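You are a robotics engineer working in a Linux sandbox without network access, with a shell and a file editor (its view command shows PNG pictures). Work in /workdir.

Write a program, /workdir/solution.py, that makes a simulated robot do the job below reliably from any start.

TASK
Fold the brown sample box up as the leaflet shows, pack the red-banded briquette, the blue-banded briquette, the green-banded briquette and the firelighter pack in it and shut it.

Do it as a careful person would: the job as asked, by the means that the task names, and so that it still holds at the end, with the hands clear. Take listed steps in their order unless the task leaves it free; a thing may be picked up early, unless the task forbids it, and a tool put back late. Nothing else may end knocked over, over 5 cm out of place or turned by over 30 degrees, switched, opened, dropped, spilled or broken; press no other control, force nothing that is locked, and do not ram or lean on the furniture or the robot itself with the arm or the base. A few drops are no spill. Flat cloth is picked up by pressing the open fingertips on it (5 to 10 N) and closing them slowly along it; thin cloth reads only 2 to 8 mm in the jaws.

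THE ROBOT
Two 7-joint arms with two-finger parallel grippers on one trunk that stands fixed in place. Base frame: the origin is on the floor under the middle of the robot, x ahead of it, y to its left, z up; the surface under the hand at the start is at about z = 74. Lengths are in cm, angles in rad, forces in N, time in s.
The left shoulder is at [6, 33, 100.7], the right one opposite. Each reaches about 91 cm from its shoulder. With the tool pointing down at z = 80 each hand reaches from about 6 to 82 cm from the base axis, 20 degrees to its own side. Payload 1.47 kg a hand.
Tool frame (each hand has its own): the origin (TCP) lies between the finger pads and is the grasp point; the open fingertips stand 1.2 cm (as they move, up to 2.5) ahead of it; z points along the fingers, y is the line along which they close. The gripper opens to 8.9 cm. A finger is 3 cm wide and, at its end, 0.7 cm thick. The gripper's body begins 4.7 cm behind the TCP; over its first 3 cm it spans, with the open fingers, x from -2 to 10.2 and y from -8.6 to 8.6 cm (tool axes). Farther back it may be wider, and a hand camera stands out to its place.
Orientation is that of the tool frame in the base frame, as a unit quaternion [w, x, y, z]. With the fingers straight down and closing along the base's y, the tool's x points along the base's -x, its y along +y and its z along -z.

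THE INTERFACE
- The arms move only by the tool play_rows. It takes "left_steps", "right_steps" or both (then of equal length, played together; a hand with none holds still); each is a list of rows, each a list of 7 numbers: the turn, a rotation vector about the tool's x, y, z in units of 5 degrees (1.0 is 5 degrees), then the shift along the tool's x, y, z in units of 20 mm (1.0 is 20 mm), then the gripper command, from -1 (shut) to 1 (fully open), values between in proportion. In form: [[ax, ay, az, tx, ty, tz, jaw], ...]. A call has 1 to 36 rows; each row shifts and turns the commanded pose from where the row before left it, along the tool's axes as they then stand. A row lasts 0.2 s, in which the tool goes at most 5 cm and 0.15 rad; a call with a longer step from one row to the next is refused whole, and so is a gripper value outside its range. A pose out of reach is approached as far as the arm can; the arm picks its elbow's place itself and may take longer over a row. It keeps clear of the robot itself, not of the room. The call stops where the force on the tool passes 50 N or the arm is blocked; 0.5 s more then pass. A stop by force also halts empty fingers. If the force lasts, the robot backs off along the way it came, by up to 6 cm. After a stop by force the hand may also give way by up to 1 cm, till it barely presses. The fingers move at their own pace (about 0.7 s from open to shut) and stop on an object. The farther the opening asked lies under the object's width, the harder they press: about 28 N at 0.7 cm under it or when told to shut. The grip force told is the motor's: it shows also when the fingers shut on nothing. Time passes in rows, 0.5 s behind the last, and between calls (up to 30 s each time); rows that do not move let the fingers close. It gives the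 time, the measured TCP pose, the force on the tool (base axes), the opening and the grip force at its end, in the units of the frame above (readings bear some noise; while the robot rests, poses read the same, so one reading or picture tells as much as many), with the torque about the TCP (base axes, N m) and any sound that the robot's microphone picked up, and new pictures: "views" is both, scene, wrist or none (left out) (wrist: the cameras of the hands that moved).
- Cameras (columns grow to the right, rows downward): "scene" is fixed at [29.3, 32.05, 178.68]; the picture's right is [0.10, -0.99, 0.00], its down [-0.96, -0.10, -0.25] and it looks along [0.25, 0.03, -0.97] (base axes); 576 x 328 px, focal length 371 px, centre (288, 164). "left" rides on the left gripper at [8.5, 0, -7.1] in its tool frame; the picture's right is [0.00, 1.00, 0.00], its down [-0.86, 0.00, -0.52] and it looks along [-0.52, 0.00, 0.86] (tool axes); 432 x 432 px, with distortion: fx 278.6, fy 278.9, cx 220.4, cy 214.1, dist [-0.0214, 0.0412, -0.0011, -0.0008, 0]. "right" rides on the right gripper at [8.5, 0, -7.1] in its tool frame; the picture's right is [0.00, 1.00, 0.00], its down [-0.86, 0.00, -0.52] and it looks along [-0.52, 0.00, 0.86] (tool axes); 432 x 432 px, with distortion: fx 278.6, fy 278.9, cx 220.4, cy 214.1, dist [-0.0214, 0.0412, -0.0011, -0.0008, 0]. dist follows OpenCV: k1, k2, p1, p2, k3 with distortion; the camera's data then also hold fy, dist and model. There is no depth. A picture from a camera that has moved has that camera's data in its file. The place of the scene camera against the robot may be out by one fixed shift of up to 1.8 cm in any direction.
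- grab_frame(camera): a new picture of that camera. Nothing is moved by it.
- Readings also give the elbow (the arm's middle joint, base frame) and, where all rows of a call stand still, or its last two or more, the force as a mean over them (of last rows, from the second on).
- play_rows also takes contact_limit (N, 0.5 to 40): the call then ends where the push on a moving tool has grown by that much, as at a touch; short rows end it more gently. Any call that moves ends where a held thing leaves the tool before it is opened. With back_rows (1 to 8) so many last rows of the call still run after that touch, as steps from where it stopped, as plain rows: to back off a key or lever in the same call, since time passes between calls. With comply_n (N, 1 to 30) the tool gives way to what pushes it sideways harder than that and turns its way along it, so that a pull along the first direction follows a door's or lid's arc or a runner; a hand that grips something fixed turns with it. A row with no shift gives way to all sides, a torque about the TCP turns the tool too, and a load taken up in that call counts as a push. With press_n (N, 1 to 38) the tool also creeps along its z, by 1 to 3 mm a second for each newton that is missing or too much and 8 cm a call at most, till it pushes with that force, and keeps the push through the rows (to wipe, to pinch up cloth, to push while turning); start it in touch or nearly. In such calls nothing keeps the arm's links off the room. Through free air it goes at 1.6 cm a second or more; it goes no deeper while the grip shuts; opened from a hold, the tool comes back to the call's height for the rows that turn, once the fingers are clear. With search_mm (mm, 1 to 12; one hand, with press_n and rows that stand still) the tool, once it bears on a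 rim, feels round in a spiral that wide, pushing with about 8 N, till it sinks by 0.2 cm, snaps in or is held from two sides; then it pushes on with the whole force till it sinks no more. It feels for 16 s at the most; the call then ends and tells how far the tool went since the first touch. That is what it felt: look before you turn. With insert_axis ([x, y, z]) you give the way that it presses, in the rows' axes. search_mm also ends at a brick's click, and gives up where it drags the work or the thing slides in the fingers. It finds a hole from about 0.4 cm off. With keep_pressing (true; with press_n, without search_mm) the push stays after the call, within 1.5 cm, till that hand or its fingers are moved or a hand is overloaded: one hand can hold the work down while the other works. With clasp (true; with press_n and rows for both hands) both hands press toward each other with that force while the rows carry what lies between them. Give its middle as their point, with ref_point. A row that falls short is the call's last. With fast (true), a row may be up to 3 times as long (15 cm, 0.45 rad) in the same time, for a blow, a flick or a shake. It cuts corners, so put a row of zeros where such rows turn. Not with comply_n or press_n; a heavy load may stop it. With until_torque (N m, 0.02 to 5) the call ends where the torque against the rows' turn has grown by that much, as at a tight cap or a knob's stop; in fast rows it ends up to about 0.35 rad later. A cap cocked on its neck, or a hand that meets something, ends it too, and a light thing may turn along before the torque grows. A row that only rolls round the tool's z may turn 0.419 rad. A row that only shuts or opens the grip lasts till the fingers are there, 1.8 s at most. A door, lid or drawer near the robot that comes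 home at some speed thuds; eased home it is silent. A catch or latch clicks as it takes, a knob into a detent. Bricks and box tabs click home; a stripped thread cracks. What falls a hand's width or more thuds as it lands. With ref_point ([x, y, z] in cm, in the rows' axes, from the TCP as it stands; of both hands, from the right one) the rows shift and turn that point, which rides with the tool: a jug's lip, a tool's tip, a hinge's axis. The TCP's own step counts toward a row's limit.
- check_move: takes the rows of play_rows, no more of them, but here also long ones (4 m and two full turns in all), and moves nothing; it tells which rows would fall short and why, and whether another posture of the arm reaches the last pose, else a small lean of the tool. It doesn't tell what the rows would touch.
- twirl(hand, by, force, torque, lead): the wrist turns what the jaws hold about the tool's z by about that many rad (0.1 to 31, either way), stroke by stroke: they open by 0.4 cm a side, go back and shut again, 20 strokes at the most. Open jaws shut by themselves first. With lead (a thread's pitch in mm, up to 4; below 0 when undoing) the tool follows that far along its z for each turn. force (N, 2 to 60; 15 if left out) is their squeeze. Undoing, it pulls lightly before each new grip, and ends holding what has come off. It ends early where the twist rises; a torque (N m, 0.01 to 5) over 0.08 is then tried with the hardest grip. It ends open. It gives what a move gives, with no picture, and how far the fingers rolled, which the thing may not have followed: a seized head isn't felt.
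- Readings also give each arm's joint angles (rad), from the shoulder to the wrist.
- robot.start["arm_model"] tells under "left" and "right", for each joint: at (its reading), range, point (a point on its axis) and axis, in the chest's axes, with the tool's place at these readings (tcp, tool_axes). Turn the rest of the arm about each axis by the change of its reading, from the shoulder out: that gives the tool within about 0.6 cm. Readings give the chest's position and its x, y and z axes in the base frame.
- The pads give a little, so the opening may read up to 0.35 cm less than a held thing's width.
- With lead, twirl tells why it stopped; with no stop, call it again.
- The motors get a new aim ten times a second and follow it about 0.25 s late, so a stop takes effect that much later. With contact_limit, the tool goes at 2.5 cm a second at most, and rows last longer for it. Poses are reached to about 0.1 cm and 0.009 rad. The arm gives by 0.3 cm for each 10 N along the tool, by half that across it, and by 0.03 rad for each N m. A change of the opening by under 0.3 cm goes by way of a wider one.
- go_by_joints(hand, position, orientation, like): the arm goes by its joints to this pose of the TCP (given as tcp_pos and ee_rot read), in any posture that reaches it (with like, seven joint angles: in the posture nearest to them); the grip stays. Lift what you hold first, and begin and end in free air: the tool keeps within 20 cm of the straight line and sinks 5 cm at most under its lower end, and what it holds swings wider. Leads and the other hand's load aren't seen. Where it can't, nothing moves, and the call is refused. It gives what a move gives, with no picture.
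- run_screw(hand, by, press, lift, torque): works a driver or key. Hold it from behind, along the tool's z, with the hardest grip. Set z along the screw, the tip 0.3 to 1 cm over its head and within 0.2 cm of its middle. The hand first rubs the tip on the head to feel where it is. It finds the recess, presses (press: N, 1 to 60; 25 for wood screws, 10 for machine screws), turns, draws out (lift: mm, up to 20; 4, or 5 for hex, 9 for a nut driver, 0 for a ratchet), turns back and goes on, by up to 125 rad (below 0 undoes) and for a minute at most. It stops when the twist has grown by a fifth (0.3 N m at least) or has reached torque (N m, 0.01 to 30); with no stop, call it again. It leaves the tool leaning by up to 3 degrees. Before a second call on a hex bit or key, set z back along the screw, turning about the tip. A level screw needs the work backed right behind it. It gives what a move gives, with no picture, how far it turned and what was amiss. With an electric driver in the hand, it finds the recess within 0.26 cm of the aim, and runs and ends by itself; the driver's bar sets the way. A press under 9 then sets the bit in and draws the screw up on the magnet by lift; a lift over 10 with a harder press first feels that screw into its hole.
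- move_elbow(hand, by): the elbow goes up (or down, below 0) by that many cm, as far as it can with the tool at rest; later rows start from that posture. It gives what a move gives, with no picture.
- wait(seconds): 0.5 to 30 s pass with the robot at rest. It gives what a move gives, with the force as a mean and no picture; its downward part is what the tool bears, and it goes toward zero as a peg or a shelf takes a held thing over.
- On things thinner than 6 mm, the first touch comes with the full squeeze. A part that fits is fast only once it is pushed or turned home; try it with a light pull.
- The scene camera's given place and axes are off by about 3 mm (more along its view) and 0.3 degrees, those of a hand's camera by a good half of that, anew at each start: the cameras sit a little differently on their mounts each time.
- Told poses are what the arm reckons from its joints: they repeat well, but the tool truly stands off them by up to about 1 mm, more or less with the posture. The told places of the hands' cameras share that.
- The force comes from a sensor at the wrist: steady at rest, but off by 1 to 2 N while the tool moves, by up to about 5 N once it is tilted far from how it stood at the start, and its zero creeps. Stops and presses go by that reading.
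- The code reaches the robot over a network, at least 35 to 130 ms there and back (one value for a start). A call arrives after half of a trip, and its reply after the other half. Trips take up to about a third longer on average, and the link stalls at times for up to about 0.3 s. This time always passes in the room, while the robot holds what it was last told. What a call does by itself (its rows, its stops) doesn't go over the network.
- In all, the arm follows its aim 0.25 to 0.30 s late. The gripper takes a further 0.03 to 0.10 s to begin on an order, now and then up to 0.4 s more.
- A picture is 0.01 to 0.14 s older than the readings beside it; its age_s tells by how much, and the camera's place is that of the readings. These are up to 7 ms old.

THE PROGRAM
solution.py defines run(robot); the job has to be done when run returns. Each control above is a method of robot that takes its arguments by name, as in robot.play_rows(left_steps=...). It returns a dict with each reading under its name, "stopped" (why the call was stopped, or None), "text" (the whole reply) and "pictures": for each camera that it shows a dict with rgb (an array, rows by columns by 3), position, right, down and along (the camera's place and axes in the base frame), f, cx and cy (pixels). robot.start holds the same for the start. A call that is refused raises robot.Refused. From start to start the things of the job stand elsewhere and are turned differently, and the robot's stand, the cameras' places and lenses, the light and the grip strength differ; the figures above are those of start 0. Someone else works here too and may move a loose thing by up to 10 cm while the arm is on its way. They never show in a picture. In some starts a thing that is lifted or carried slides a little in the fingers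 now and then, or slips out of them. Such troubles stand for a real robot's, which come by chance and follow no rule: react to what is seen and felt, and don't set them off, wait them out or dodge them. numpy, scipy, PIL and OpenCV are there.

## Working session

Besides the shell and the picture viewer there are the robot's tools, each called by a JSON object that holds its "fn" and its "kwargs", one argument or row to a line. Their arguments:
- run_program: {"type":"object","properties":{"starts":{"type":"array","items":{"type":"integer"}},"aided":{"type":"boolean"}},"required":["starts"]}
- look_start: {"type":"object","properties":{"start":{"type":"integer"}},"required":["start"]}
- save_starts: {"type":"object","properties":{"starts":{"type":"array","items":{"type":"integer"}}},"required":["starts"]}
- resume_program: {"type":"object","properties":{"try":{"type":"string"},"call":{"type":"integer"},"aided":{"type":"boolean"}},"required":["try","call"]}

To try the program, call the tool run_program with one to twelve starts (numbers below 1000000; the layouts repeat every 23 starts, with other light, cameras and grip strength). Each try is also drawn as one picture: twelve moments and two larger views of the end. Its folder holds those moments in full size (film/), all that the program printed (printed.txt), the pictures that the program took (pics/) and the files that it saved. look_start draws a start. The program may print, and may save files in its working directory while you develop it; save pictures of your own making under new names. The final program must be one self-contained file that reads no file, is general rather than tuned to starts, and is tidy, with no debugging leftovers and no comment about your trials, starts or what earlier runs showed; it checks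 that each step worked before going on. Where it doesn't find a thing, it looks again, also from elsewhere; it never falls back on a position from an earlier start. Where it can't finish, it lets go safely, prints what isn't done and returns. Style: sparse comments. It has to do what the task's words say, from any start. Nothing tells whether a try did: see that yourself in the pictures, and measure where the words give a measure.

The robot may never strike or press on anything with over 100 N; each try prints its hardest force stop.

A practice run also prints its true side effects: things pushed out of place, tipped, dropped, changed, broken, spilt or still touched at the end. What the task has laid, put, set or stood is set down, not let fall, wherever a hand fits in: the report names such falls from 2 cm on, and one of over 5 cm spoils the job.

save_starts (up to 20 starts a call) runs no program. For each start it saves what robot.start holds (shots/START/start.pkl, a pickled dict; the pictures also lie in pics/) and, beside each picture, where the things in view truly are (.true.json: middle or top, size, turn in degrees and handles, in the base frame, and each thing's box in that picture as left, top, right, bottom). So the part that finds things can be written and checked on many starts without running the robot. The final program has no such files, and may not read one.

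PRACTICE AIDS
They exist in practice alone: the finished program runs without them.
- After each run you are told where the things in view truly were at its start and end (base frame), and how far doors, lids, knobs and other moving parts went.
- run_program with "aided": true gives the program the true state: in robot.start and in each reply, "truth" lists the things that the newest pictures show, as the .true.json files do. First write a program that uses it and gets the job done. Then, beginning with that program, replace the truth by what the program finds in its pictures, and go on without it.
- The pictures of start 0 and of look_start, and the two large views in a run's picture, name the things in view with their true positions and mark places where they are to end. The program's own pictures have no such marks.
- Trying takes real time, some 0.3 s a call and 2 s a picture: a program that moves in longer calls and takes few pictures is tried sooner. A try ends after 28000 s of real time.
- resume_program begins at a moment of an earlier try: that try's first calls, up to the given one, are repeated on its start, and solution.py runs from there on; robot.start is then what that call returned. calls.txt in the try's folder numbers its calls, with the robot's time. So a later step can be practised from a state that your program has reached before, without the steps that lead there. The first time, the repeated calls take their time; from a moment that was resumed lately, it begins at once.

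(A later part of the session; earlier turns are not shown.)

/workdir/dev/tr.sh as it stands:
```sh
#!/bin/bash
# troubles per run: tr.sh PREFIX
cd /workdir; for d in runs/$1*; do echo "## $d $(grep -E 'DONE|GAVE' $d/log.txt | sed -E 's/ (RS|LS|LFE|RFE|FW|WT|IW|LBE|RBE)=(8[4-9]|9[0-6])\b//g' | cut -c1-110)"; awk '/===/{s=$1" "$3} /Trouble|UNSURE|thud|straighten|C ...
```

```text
truly, at the end (base frame, cm): brown sample box middle [49.6, 8.7, 74.1], turned 90.0 degrees; red-banded briquette middle [49.7, 2.1, 76.1], turned -179.0 degrees; brown sample box inside top [49.4, 8.7, 74.3], turned 90.0 degrees; blue-banded briquette middle [49.4, 5.7, 76.1], turned -179.0 degrees; green-banded briquette middle [49.6, 9.2, 76.1], turned 1.0 degrees; firelighter pack middle [49.8, 14.4, 75.6], turned -180.0 degrees; folded green t-shirt middle [60.7, -27.0, 77.1], turned -89.0 degrees; brown sample box left lid wing middle [49.2, -1.0, 77.3], turned to 91.1 degrees (shut 90.0, open 0.0); brown sample box left side middle [49.6, -1.5, 76.6], turned to 89.5 degrees (shut 90.0, open 0.0); brown sample box left back ear middle [42.5, 1.3, 76.6], turned to 89.4 degrees (shut 90.0, open 0.0); folded green t-shirt middle [61.0, -26.5, 75.0], turned -91.0 degrees; brown sample box right lid wing middle [49.2, 18.4, 77.3], turned to 91.7 degrees (shut 90.0, open 0.0); brown sample box right side middle [49.6, 18.9, 76.6], turned to 89.5 degrees (shut 90.0, open 0.0); brown sample box right back ear middle [42.5, 16.1, 76.6], turned to 89.4 degrees (shut 90.0, open 0.0); brown sample box lid middle [48.9, 8.7, 79.2], turned to 91.4 degrees (shut 90.0, open 0.0); brown sample box back wall middle [42.1, 8.7, 76.6], turned to 87.3 degrees (shut 90.0, open 0.0)
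truly, parts that move: brown sample box front wall turns from 90 (shut) to 0 (open) degrees: -0 at the start, -0.3 to 90.6 on the way, 89.4 at the end; brown sample box right front ear turns from 90 (shut) to 0 (open) degrees: -0 at the start, -78.9 to 94 on the way, 89.6 at the end; brown sample box wall top turns from 90 (shut) to 0 (open) degrees: -0 at the start, -0 to 97.3 on the way, 86.1 at the end; brown sample box inner wall turns from 90 (shut) to 0 (open) degrees: -0 at the start, -0 to 109.8 on the way, 93 at the end; brown sample box right side turns from 90 (shut) to 0 (open) degrees: 0 at the start, 0 to 161.2 on the way, 89.5 at the end; brown sample box left front ear turns from 90 (shut) to 0 (open) degrees: -0 at the start, -78.9 to 143.2 on the way, 89.6 at the end; brown sample box back wall turns from 90 (shut) to 0 (open) degrees: -0 at the start, -0.1 to 90.6 on the way, 87.3 at the end; brown sample box right back ear turns from 90 (shut) to 0 (open) degrees: 0 at the start, -78.9 to 167.4 on the way, 89.4 at the end

start 250: the program ran to its end; ended at 1005 s after 540 calls; force stops 0; side effects: none; picture: runs/053_start250/film.png
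truly, at the start (base frame, cm): brown sample box middle [51.4, 11.1, 74.1], turned -108.0 degrees; red-banded briquette middle [50.7, 49.1, 75.7], turned 19.0 degrees; brown sample box inside top [51.6, 11.0, 74.3], turned -108.0 degrees; blue-banded briquette middle [43.0, 35.4, 75.7], turned -83.0 degrees; green-banded briquette middle [52.1, 33.1, 75.7], turned -28.0 degrees; firelighter pack middle [66.9, 48.4, 75.3], turned -114.0 degrees; brown sample box right front ear middle [38.0, 2.2, 74.1], turned to -0.0 degrees (shut 90.0, open 0.0); brown sample box right side middle [47.5, -0.9, 74.1], turned to 0.0 degrees (shut 90.0, open 0.0); brown sample box front wall middle [42.0, 14.2, 74.1], turned to -0.0 degrees (shut 90.0, open 0.0); brown sample box wall top middle [39.4, 15.0, 74.1], turned to -0.0 degrees (shut 90.0, open 0.0); brown sample box inner wall middle [36.8, 15.9, 74.1], turned to -0.0 degrees (shut 90.0, open 0.0); brown sample box left front ear middle [45.8, 26.2, 74.1], turned to -0.0 degrees (shut 90.0, open 0.0); brown sample box right back ear middle [56.8, -3.9, 74.1], turned to 0.0 degrees (shut 90.0, open 0.0); brown sample box left side middle [55.3, 23.1, 74.1], turned to 0.0 degrees (shut 90.0, open 0.0); brown sample box back wall middle [60.8, 8.0, 74.1], turned to -0.0 degrees (shut 90.0, open 0.0); brown sample box right lid wing middle [66.4, -6.0, 74.1], turned to 0.0 degrees (shut 90.0, open 0.0)
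truly, at the end (base frame, cm): brown sample box middle [49.5, 8.5, 74.1], turned 91.0 degrees; red-banded briquette middle [49.8, 1.5, 76.1], turned 1.0 degrees; brown sample box inside top [49.4, 8.5, 74.3], turned 91.0 degrees; blue-banded briquette middle [49.4, 5.0, 76.1], turned 1.0 degrees; green-banded briquette middle [49.4, 8.8, 76.1], turned 2.0 degrees; firelighter pack middle [49.6, 14.2, 75.6], turned -179.0 degrees; folded green t-shirt middle [60.7, -27.0, 77.1], turned -89.0 degrees; brown sample box left lid wing middle [49.3, -1.2, 77.3], turned to 91.4 degrees (shut 90.0, open 0.0); brown sample box left side middle [49.7, -1.7, 76.6], turned to 89.6 degrees (shut 90.0, open 0.0); brown sample box left back ear middle [42.6, 1.0, 76.6], turned to 90.5 degrees (shut 90.0, open 0.0); folded green t-shirt middle [61.0, -26.5, 75.0], turned -91.0 degrees; brown sample box right lid wing middle [49.0, 18.1, 77.3], turned to 91.7 degrees (shut 90.0, open 0.0); brown sample box right side middle [49.4, 18.7, 76.6], turned to 89.6 degrees (shut 90.0, open 0.0); brown sample box lid middle [48.8, 8.5, 79.2], turned to 91.6 degrees (shut 90.0, open 0.0); brown sample box right back ear middle [42.4, 15.8, 76.6], turned to 90.5 degrees (shut 90.0, open 0.0); brown sample box back wall middle [42.0, 8.4, 76.6], turned to 87.4 degrees (shut 90.0, open 0.0)
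truly, parts that move: brown sample box right front ear turns from 90 (shut) to 0 (open) degrees: -0 at the start, -78.9 to 147.3 on the way, 89.6 at the end; brown sample box right side turns from 90 (shut) to 0 (open) degrees: 0 at the start, 0 to 161.1 on the way, 89.6 at the end; brown sample box front wall turns from 90 (shut) to 0 (open) degrees: -0 at the start, -0.3 to 90.6 on the way, 89.4 at the end; brown sample box wall top turns from 90 (shut) to 0 (open) degrees: -0 at the start, -0 to 97.7 on the way, 86 at the end; brown sample box inner wall turns from 90 (shut) to 0 (open) degrees: -0 at the start, -0 to 108.7 on the way, 93.1 at the end; brown sample box left front ear turns from 90 (shut) to 0 (open) degrees: -0 at the start, -78.9 to 141.7 on the way, 89.6 at the end; brown sample box right back ear turns from 90 (shut) to 0 (open) degrees: 0 at the start, -78.9 to 169.5 on the way, 90.5 at the end; brown sample box left side turns from 90 (shut) to 0 (open) degrees: 0 at the start, 0 to 161.4 on the way, 89.6 at the end

start 251: the program ran to its end; ended at 1038 s after 555 calls; force stops 0; side effects: none; picture: runs/053_start251/film.png
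truly, at the start (base frame, cm): brown sample box middle [52.7, 6.5, 74.1], turned -59.0 degrees; red-banded briquette middle [55.1, 32.8, 75.7], turned 43.0 degrees; brown sample box inside top [52.8, 6.6, 74.3], turned -59.0 degrees; blue-banded briquette middle [44.8, 40.4, 75.7], turned -90.0 degrees; green-banded briquette middle [37.4, 31.2, 75.7], turned 71.0 degrees; firelighter pack middle [61.7, 41.2, 75.3], turned -174.0 degrees; brown sample box front wall middle [44.2, 1.4, 74.1], turned to -0.0 degrees (shut 90.0, open 0.0); brown sample box wall top middle [41.8, -0.1, 74.1], turned to -0.0 degrees (shut 90.0, open 0.0); brown sample box inner wall middle [39.5, -1.5, 74.1], turned to -0.0 degrees (shut 90.0, open 0.0); brown sample box right front ear middle [50.6, -9.5, 74.1], turned to -0.0 degrees (shut 90.0, open 0.0); brown sample box right side middle [59.2, -4.3, 74.1], turned to 0.0 degrees (shut 90.0, open 0.0); brown sample box left front ear middle [37.6, 12.1, 74.1], turned to -0.0 degrees (shut 90.0, open 0.0); brown sample box left side middle [46.2, 17.3, 74.1], turned to 0.0 degrees (shut 90.0, open 0.0); brown sample box back wall middle [61.1, 11.6, 74.1], turned to -0.0 degrees (shut 90.0, open 0.0); brown sample box right back ear middle [67.6, 0.7, 74.1], turned to 0.0 degrees (shut 90.0, open 0.0); brown sample box left back ear middle [54.6, 22.3, 74.1], turned to 0.0 degrees (shut 90.0, open 0.0)
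truly, at the end (base frame, cm): brown sample box middle [49.9, 8.5, 74.1], turned 91.0 degrees; red-banded briquette middle [50.0, 1.7, 76.0], turned 2.0 degrees; brown sample box inside top [49.7, 8.5, 74.3], turned 91.0 degrees; blue-banded briquette middle [49.7, 5.2, 76.1], turned -178.0 degrees; green-banded briquette middle [49.8, 9.3, 76.0], turned 2.0 degrees; firelighter pack middle [49.9, 14.6, 75.6], turned -179.0 degrees; folded green t-shirt middle [60.7, -27.0, 77.1], turned -89.0 degrees; brown sample box left lid wing middle [49.6, -1.2, 77.3], turned to 90.8 degrees (shut 90.0, open 0.0); brown sample box left side middle [50.0, -1.7, 76.6], turned to 89.7 degrees (shut 90.0, open 0.0); brown sample box left back ear middle [42.9, 1.0, 76.6], turned to 89.6 degrees (shut 90.0, open 0.0); folded green t-shirt middle [61.0, -26.6, 75.0], turned -91.0 degrees; brown sample box right lid wing middle [49.4, 18.2, 77.3], turned to 91.3 degrees (shut 90.0, open 0.0); brown sample box right side middle [49.7, 18.7, 76.6], turned to 89.5 degrees (shut 90.0, open 0.0); brown sample box lid middle [49.2, 8.5, 79.2], turned to 91.7 degrees (shut 90.0, open 0.0); brown sample box right back ear middle [42.7, 15.8, 76.6], turned to 89.5 degrees (shut 90.0, open 0.0); brown sample box back wall middle [42.4, 8.4, 76.6], turned to 87.4 degrees (shut 90.0, open 0.0)
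truly, parts that move: brown sample box front wall turns from 90 (shut) to 0 (open) degrees: -0 at the start, -0.4 to 90.6 on the way, 89.4 at the end; brown sample box wall top turns from 90 (shut) to 0 (open) degrees: -0 at the start, -0 to 97.2 on the way, 85.6 at the end; brown sample box inner wall turns from 90 (shut) to 0 (open) degrees: -0 at the start, -0 to 108.5 on the way, 93.5 at the end; brown sample box right front ear turns from 90 (shut) to 0 (open) degrees: -0 at the start, -78.5 to 146.8 on the way, 89.8 at the end; brown sample box right side turns from 90 (shut) to 0 (open) degrees: 0 at the start, 0 to 161 on the way, 89.5 at the end; brown sample box left front ear turns from 90 (shut) to 0 (open) degrees: -0 at the start, -78.9 to 143.1 on the way, 89.6 at the end; brown sample box left side turns from 90 (shut) to 0 (open) degrees: 0 at the start, 0 to 161.4 on the way, 89.7 at the end; brown sample box back wall turns from 90 (shut) to 0 (open) degrees: -0 at the start, -1.8 to 90.6 on the way, 87.4 at the end

start 252: the program ran to its end; ended at 918 s after 512 calls; force stops 0; side effects: none; picture: runs/053_start252/film.png
truly, at the start (base frame, cm): brown sample box middle [52.7, 20.4, 74.1], turned -100.0 degrees; red-banded briquette middle [44.3, 49.5, 75.7], turned -73.0 degrees; brown sample box inside top [52.9, 20.3, 74.3], turned -100.0 degrees; blue-banded briquette middle [54.1, 54.0, 75.7], turned -64.0 degrees; green-banded briquette middle [57.1, 41.8, 75.7], turned -2.0 degrees; firelighter pack middle [67.5, 42.1, 75.3], turned 82.0 degrees; brown sample box right side middle [50.6, 7.9, 74.1], turned to 0.0 degrees (shut 90.0, open 0.0); brown sample box right back ear middle [60.2, 6.2, 74.1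], turned to 0.0 degrees (shut 90.0, open 0.0); brown sample box right front ear middle [40.7, 9.7, 74.1], turned to -0.0 degrees (shut 90.0, open 0.0); folded green t-shirt middle [60.7, -17.0, 77.1], turned -89.0 degrees; brown sample box left front ear middle [45.1, 34.5, 74.1], turned to -0.0 degrees (shut 90.0, open 0.0); folded green t-shirt middle [61.0, -16.6, 75.0], turned -91.0 degrees; brown sample box right lid wing middle [70.0, 5.6, 74.1], turned to 0.0 degrees (shut 90.0, open 0.0); brown sample box back wall middle [62.5, 18.6, 74.1], turned to -0.0 degrees (shut 90.0, open 0.0); brown sample box front wall middle [43.0, 22.1, 74.1], turned to -0.0 degrees (shut 90.0, open 0.0); brown sample box wall top middle [40.3, 22.5, 74.1], turned to -0.0 degrees (shut 90.0, open 0.0)
truly, at the end (base frame, cm): brown sample box middle [49.7, 18.7, 74.1], turned 90.0 degrees; red-banded briquette middle [49.7, 11.9, 76.1], turned -179.0 degrees; brown sample box inside top [49.5, 18.7, 74.3], turned 90.0 degrees; blue-banded briquette middle [49.7, 15.5, 76.0], turned 1.0 degrees; green-banded briquette middle [49.6, 19.0, 76.0], turned 1.0 degrees; firelighter pack middle [49.6, 24.4, 75.6], turned 0.0 degrees; folded green t-shirt middle [60.7, -17.0, 77.1], turned -89.0 degrees; brown sample box left lid wing middle [49.4, 9.0, 77.3], turned to 89.6 degrees (shut 90.0, open 0.0); brown sample box left side middle [49.7, 8.5, 76.6], turned to 89.6 degrees (shut 90.0, open 0.0); brown sample box left back ear middle [42.6, 11.2, 76.6], turned to 89.7 degrees (shut 90.0, open 0.0); folded green t-shirt middle [61.0, -16.6, 75.0], turned -91.0 degrees; brown sample box right lid wing middle [49.2, 28.4, 77.3], turned to 90.5 degrees (shut 90.0, open 0.0); brown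 sample box right side middle [49.6, 28.8, 76.6], turned to 89.6 degrees (shut 90.0, open 0.0); brown sample box right back ear middle [42.5, 26.0, 76.6], turned to 89.6 degrees (shut 90.0, open 0.0); brown sample box lid middle [49.0, 18.7, 79.2], turned to 91.7 degrees (shut 90.0, open 0.0); brown sample box back wall middle [42.2, 18.6, 76.6], turned to 87.4 degrees (shut 90.0, open 0.0)
truly, parts that move: brown sample box right side turns from 90 (shut) to 0 (open) degrees: 0 at the start, 0 to 160.8 on the way, 89.6 at the end; brown sample box right back ear turns from 90 (shut) to 0 (open) degrees: 0 at the start, -77.7 to 168.8 on the way, 89.6 at the end; brown sample box right front ear turns from 90 (shut) to 0 (open) degrees: -0 at the start, -77.7 to 144.8 on the way, 89.6 at the end; brown sample box left front ear turns from 90 (shut) to 0 (open) degrees: -0 at the start, -78.9 to 144.7 on the way, 89.6 at the end; brown sample box right lid wing turns from 90 (shut) to 0 (open) degrees: 0 at the start, 0 to 166.4 on the way, 90.5 at the end; brown sample box back wall turns from 90 (shut) to 0 (open) degrees: -0 at the start, -0 to 87.4 on the way, 87.4 at the end; brown sample box front wall turns from 90 (shut) to 0 (open) degrees: -0 at the start, -0.3 to 90.6 on the way, 89.4 at the end; brown sample box wall top turns from 90 (shut) to 0 (open) degrees: -0 at the start, -0 to 97.1 on the way, 85.2 at the end

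start 259: the program ran to its end; ended at 1013 s after 559 calls; force stops 0; side effects: none; picture: runs/053_start259/film.png
truly, at the start (base frame, cm): brown sample box middle [47.6, 15.9, 74.1], turned -111.0 degrees; red-banded briquette middle [41.8, 37.1, 75.7], turned 142.0 degrees; brown sample box inside top [47.8, 15.9, 74.3], turned -111.0 degrees; blue-banded briquette middle [53.6, 53.5, 75.7], turned 2.0 degrees; green-banded briquette middle [62.2, 59.4, 75.7], turned 178.0 degrees; firelighter pack middle [62.1, 40.7, 75.3], turned -23.0 degrees; brown sample box right side middle [43.1, 4.2, 74.1], turned to 0.0 degrees (shut 90.0, open 0.0); brown sample box right front ear middle [33.8, 7.7, 74.1], turned to -0.0 degrees (shut 90.0, open 0.0); brown sample box front wall middle [38.4, 19.5, 74.1], turned to -0.0 degrees (shut 90.0, open 0.0); brown sample box right back ear middle [52.3, 0.7, 74.1], turned to 0.0 degrees (shut 90.0, open 0.0); brown sample box wall top middle [35.8, 20.4, 74.1], turned to -0.0 degrees (shut 90.0, open 0.0); brown sample box inner wall middle [33.2, 21.4, 74.1], turned to -0.0 degrees (shut 90.0, open 0.0); brown sample box back wall middle [56.8, 12.4, 74.1], turned to -0.0 degrees (shut 90.0, open 0.0); brown sample box left front ear middle [42.7, 31.3, 74.1], turned to -0.0 degrees (shut 90.0, open 0.0); brown sample box right lid wing middle [61.8, -1.8, 74.1], turned to 0.0 degrees (shut 90.0, open 0.0); brown sample box left side middle [52.1, 27.7, 74.1], turned to 0.0 degrees (shut 90.0, open 0.0)
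truly, at the end (base frame, cm): brown sample box middle [49.6, 13.9, 74.1], turned 90.0 degrees; red-banded briquette middle [49.6, 7.0, 76.1], turned 180.0 degrees; brown sample box inside top [49.4, 13.9, 74.3], turned 90.0 degrees; blue-banded briquette middle [49.4, 10.8, 76.1], turned 0.0 degrees; green-banded briquette middle [49.5, 15.1, 76.1], turned -180.0 degrees; firelighter pack middle [49.7, 20.1, 75.6], turned 0.0 degrees; folded green t-shirt middle [60.7, -22.0, 77.1], turned -89.0 degrees; brown sample box left lid wing middle [49.2, 4.2, 77.3], turned to 91.7 degrees (shut 90.0, open 0.0); brown sample box left side middle [49.6, 3.7, 76.6], turned to 89.6 degrees (shut 90.0, open 0.0); brown sample box left back ear middle [42.5, 6.5, 76.6], turned to 90.1 degrees (shut 90.0, open 0.0); folded green t-shirt middle [61.0, -21.5, 75.0], turned -91.0 degrees; brown sample box right lid wing middle [49.2, 23.6, 77.3], turned to 90.8 degrees (shut 90.0, open 0.0); brown sample box right side middle [49.6, 24.0, 76.6], turned to 89.6 degrees (shut 90.0, open 0.0); brown sample box right back ear middle [42.5, 21.3, 76.6], turned to 90.1 degrees (shut 90.0, open 0.0); brown sample box lid middle [48.9, 13.9, 79.2], turned to 91.5 degrees (shut 90.0, open 0.0); brown sample box back wall middle [42.1, 13.9, 76.6], turned to 87.4 degrees (shut 90.0, open 0.0)
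truly, parts that move: brown sample box right side turns from 90 (shut) to 0 (open) degrees: 0 at the start, 0 to 161 on the way, 89.6 at the end; brown sample box right front ear turns from 90 (shut) to 0 (open) degrees: -0 at the start, -78.4 to 94 on the way, 89.6 at the end; brown sample box front wall turns from 90 (shut) to 0 (open) degrees: -0 at the start, -0.3 to 90.5 on the way, 89.4 at the end; brown sample box right back ear turns from 90 (shut) to 0 (open) degrees: 0 at the start, -78.3 to 170.3 on the way, 90.1 at the end; brown sample box wall top turns from 90 (shut) to 0 (open) degrees: -0 at the start, -0 to 97 on the way, 86.2 at the end; brown sample box inner wall turns from 90 (shut) to 0 (open) degrees: -0 at the start, -0 to 109.5 on the way, 92.9 at the end; brown sample box back wall turns from 90 (shut) to 0 (open) degrees: -0 at the start, -0.1 to 87.4 on the way, 87.4 at the end; brown sample box left front ear turns from 90 (shut) to 0 (open) degrees: -0 at the start, -78.8 to 146.4 on the way, 89.6 at the end
```

```bash
cd /workdir && dev/tr.sh 053
```

```text
## runs/053_start239 952s === DONE box(49.3,8.4,91) BW=88 LID=92 FLAP=88 LW=90 RW=91
## runs/053_start242 900s === DONE box(49.6,18.6,90) BW=87 LID=92 FLAP=88 LW=89 RW=90
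## runs/053_start245 977s === DONE box(49.8,8.7,90) BW=87 LID=92 FLAP=88 LW=91 RW=90
  896s 21:    straighten left [-17.   7. -24. 126.   4.  48. -43.] -> [-17.   7. -24. 126.   4.  48. -43.] 0.0s miss 0.6
## runs/053_start247 969s === DONE box(49.7,13.9,90) BW=87 LID=92 FLAP=88 LW=90 RW=92
## runs/053_start248 1022s === DONE box(49.5,8.6,91) BW=87 LID=92 FLAP=88 LW=91 RW=91
## runs/053_start249 933s === DONE box(49.6,8.7,90) BW=87 LID=91 FLAP=88 LW=91 RW=92
  831s 21: Trouble: stopped in row 9 (left hand): the force on the tool changed by as much as was asked; the commanded pose now lies on the row's line
## runs/053_start250 1000s === DONE box(49.5,8.5,91) BW=87 LID=92 FLAP=88 LW=91 RW=92
## runs/053_start251 1030s === DONE box(49.9,8.5,91) BW=87 LID=92 FLAP=88 LW=91 RW=91
## runs/053_start252 913s === DONE box(49.7,18.7,90) BW=87 LID=92 FLAP=88 LW=90 RW=90
## runs/053_start259 1008s === DONE box(49.6,13.9,90) BW=87 LID=92 FLAP=88 LW=92 RW=91
```

```bash
cd /workdir; for s in 247 249 259 250; do echo "## $s"; sed -n '/=== 8 /,/=== 10 /p' runs/053_start$s/log.txt | cut -c1-170 | head -7; done; sed -n '/=== 21 /,/=== 22 /p' runs/053_start249/log.txt | cut -c1-120 | head -8
```

```text
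## 247
343s === 8 the right front ear box(47.6,13.9,-90) RS=83 LS=90 RFE=-40 LFE=78 RBE=78 LBE=81 lF[ 0 -3 12]
346s   fit#17 OK [13.7 17.7] -90.0 err [-0.14 -0.04  0.01] 77 0.79 RS=90/83 RFE=-41/-40 RBE=77/78 LS=95/90 LFE=77/78 LBE=77/81 
364s   fit#18 OK [14.3 17.9] -89.1 err [-0.17 -0.1  -0.11] 82 0.85 RS=83/86 RFE=75/53 RBE=77/78 LS=96/90 LFE=77/78 LBE=77/81 
364s === 9 the front wall box(48.2,14.0,-89) RS=86 LS=90 RFE=53 LFE=78 RBE=78 LBE=81 lF[-2  2 13]
366s   fit#19 OK [14.3 17.8] -89.2 err [-0.15 -0.04 -0.16] 78 0.87 RS=87/86 RFE=77/53 RBE=77/78 LS=93/90 LFE=77/78 LBE=77/81 
   >> stopped in row 18 (right hand): the held thing left the tool; the commanded pose is now the measured one []
408s === 10 the tabs box(47.9,13.8,-90) RS=90 LS=90 RFE=90 LFE=90 RBE=78 LBE=81 FW=90 WT=78 IW=101 lF[ 1 -1 12]
## 249
340s === 8 the right front ear box(47.0,9.7,-90) RS=83 LS=90 RFE=-40 LFE=77 RBE=78 LBE=77 lF[-1 -2 11]
344s   fit#18 OK [13.8 18.5] -89.8 err [-0.02  0.    0.23] 74 0.8 RS=90/83 RFE=-41/-40 RBE=77/78 LS=94/90 LFE=77/77 LBE=77/77 
361s   fit#19 OK [14.3 18.5] -88.9 err [-0.06 -0.11  0.09] 87 0.84 RS=84/85 RFE=75/57 RBE=77/78 LS=95/90 LFE=77/77 LBE=77/77 
361s === 9 the front wall box(47.6,9.6,-89) RS=85 LS=90 RFE=57 LFE=77 RBE=78 LBE=77 lF[-1  2 12]
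364s   fit#20 OK [14.3 18.5] -89.0 err [-0.09 -0.09  0.01] 72 0.89 RS=86/85 RFE=77/57 RBE=77/78 LS=95/90 LFE=77/77 LBE=77/77 
   >> stopped in row 18 (right hand): the held thing left the tool; the commanded pose is now the measured one []
404s === 10 the tabs box(47.4,9.5,-90) RS=90 LS=90 RFE=90 LFE=90 RBE=78 LBE=77 FW=90 WT=79 IW=100 lF[ 1  1 10]
## 259
396s === 8 the right front ear box(47.8,14.4,-90) RS=83 LS=90 RFE=-40 LFE=79 RBE=79 LBE=79 lF[-1 -3 13]
399s   fit#19 OK [13.8 18.2] -89.9 err [ 0.   -0.19  0.11] 74 0.77 RS=90/83 RFE=-41/-40 RBE=77/79 LS=97/90 LFE=77/79 LBE=77/79 
416s   fit#20 OK [14.4 18.2] -88.9 err [-0.14 -0.15  0.13] 81 0.83 RS=84/86 RFE=75/52 RBE=77/79 LS=97/90 LFE=77/79 LBE=77/79 
416s === 9 the front wall box(48.3,14.3,-89) RS=86 LS=90 RFE=52 LFE=79 RBE=79 LBE=79 lF[-1  2 12]
419s   fit#21 OK [14.3 18.2] -89.0 err [-0.13 -0.18  0.03] 72 0.86 RS=86/86 RFE=77/52 RBE=77/79 LS=92/90 LFE=77/79 LBE=77/79 
   >> stopped in row 18 (right hand): the held thing left the tool; the commanded pose is now the measured one []
460s === 10 the tabs box(48.0,14.2,-90) RS=90 LS=90 RFE=90 LFE=90 RBE=79 LBE=79 FW=90 WT=78 IW=101 lF[-1 -1 13]
## 250
346s === 8 the right front ear box(47.6,9.7,-91) RS=83 LS=90 RFE=-41 LFE=77 RBE=80 LBE=82 lF[-1 -2 11]
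349s   fit#17 OK [13.7 18.6] -90.5 err [ 0.06 -0.04  0.53] 72 0.78 RS=90/83 RFE=-42/-41 RBE=77/80 LS=94/90 LFE=77/77 LBE=77/82 
367s   fit#18 OK [13.7 18.6] -90.4 err [ 0.06 -0.02  0.56] 80 0.81 RS=82/82 RFE=75/80 RBE=77/80 LS=93/90 LFE=77/77 LBE=77/82 
367s === 9 the front wall box(47.6,9.7,-91) RS=82 LS=90 RFE=80 LFE=77 RBE=80 LBE=82 lF[ 0 -2 11]
370s   fit#19 OK [13.7 18.7] -90.5 err [ 0.04 -0.03  0.51] 71 0.85 RS=82/82 RFE=77/80 RBE=77/80 LS=93/90 LFE=77/77 LBE=77/82 
   >> stopped in row 18 (right hand): the held thing left the tool; the commanded pose is now the measured one []
411s === 10 the tabs box(47.7,9.6,-91) RS=90 LS=90 RFE=90 LFE=90 RBE=80 LBE=82 FW=90 WT=78 IW=101 lF[ 1 -1 12]
831s === 21 packing the firelighter pack box(49.5,8.6,90) RS=89 LS=89 RFE=90 LFE=90 RBE=91 LBE=90 FW=89 WT=86 IW=93 BW=3
837s   items fir[0.3 0.  0.3]
839s    MOVED firelighter pack [57.4, 44.1, 75.3] [62.1, 46.9, 75.3]
Trouble: stopped in row 9 (left hand): the force on the tool changed by as much as was asked; the commanded pose now lie
852s   fit#44 OK [16.5 17.4] 90.2 err [-0.03 -0.16  0.22] 106 0.97 BW=30/32 FLAP=57/62 
858s   items fir[ 0.1 -0.2  1.1]
860s   items fir[ 0.3 -0.1  0.3]
883s   fit#45 OK [16.5 17.4] 90.2 err [-0.03 -0.13  0.19] 184 0.92 BW=31/32 FLAP=61/62 
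```

```bash
cd /workdir && wc -l src/*.py && cat dev/build.sh dev/final.sh
```

```text
  274 src/a_core.py
  331 src/b_see.py
  284 src/c_hands.py
   25 src/d_fold.py
  451 src/e_job.py
 1365 total
#!/bin/bash
# build.sh LAST [VERBOSE [run-prefix step]...]
cd /workdir; python3 - "$@" <<'P'
import sys,glob,json,re
a=sys.argv[1:]; s=''.join(open(f).read() for f in sorted(glob.glob('src/*.py'))); S=[]
for r,k in zip(a[2::2],a[3::2]):
    d=glob.glob(f'runs/{r}*')[0]; S+=[x for x in map(json.loads,open(d+'/states.txt')) if x['step']==int(k)][:1]
    c=[l.rstrip()[:60] for l in open(d+'/calls.txt') if re.search(r'\b%.1f\b'%S[-1]['clock'],l)]; print(d,S[-1]['clock'],c)
open('solution.py','w').write(s+f"\nLAST={a[0]}; VERBOSE={a[1] if len(a)>1 else 0}; STATE={S!r}\n"+open('dev/dbg2.py').read())
P
python3 -m py_compile solution.py; date
#!/bin/bash
cd /workdir; cat src/*.py > solution.py; python3 -m py_compile solution.py; wc -l solution.py; date
```

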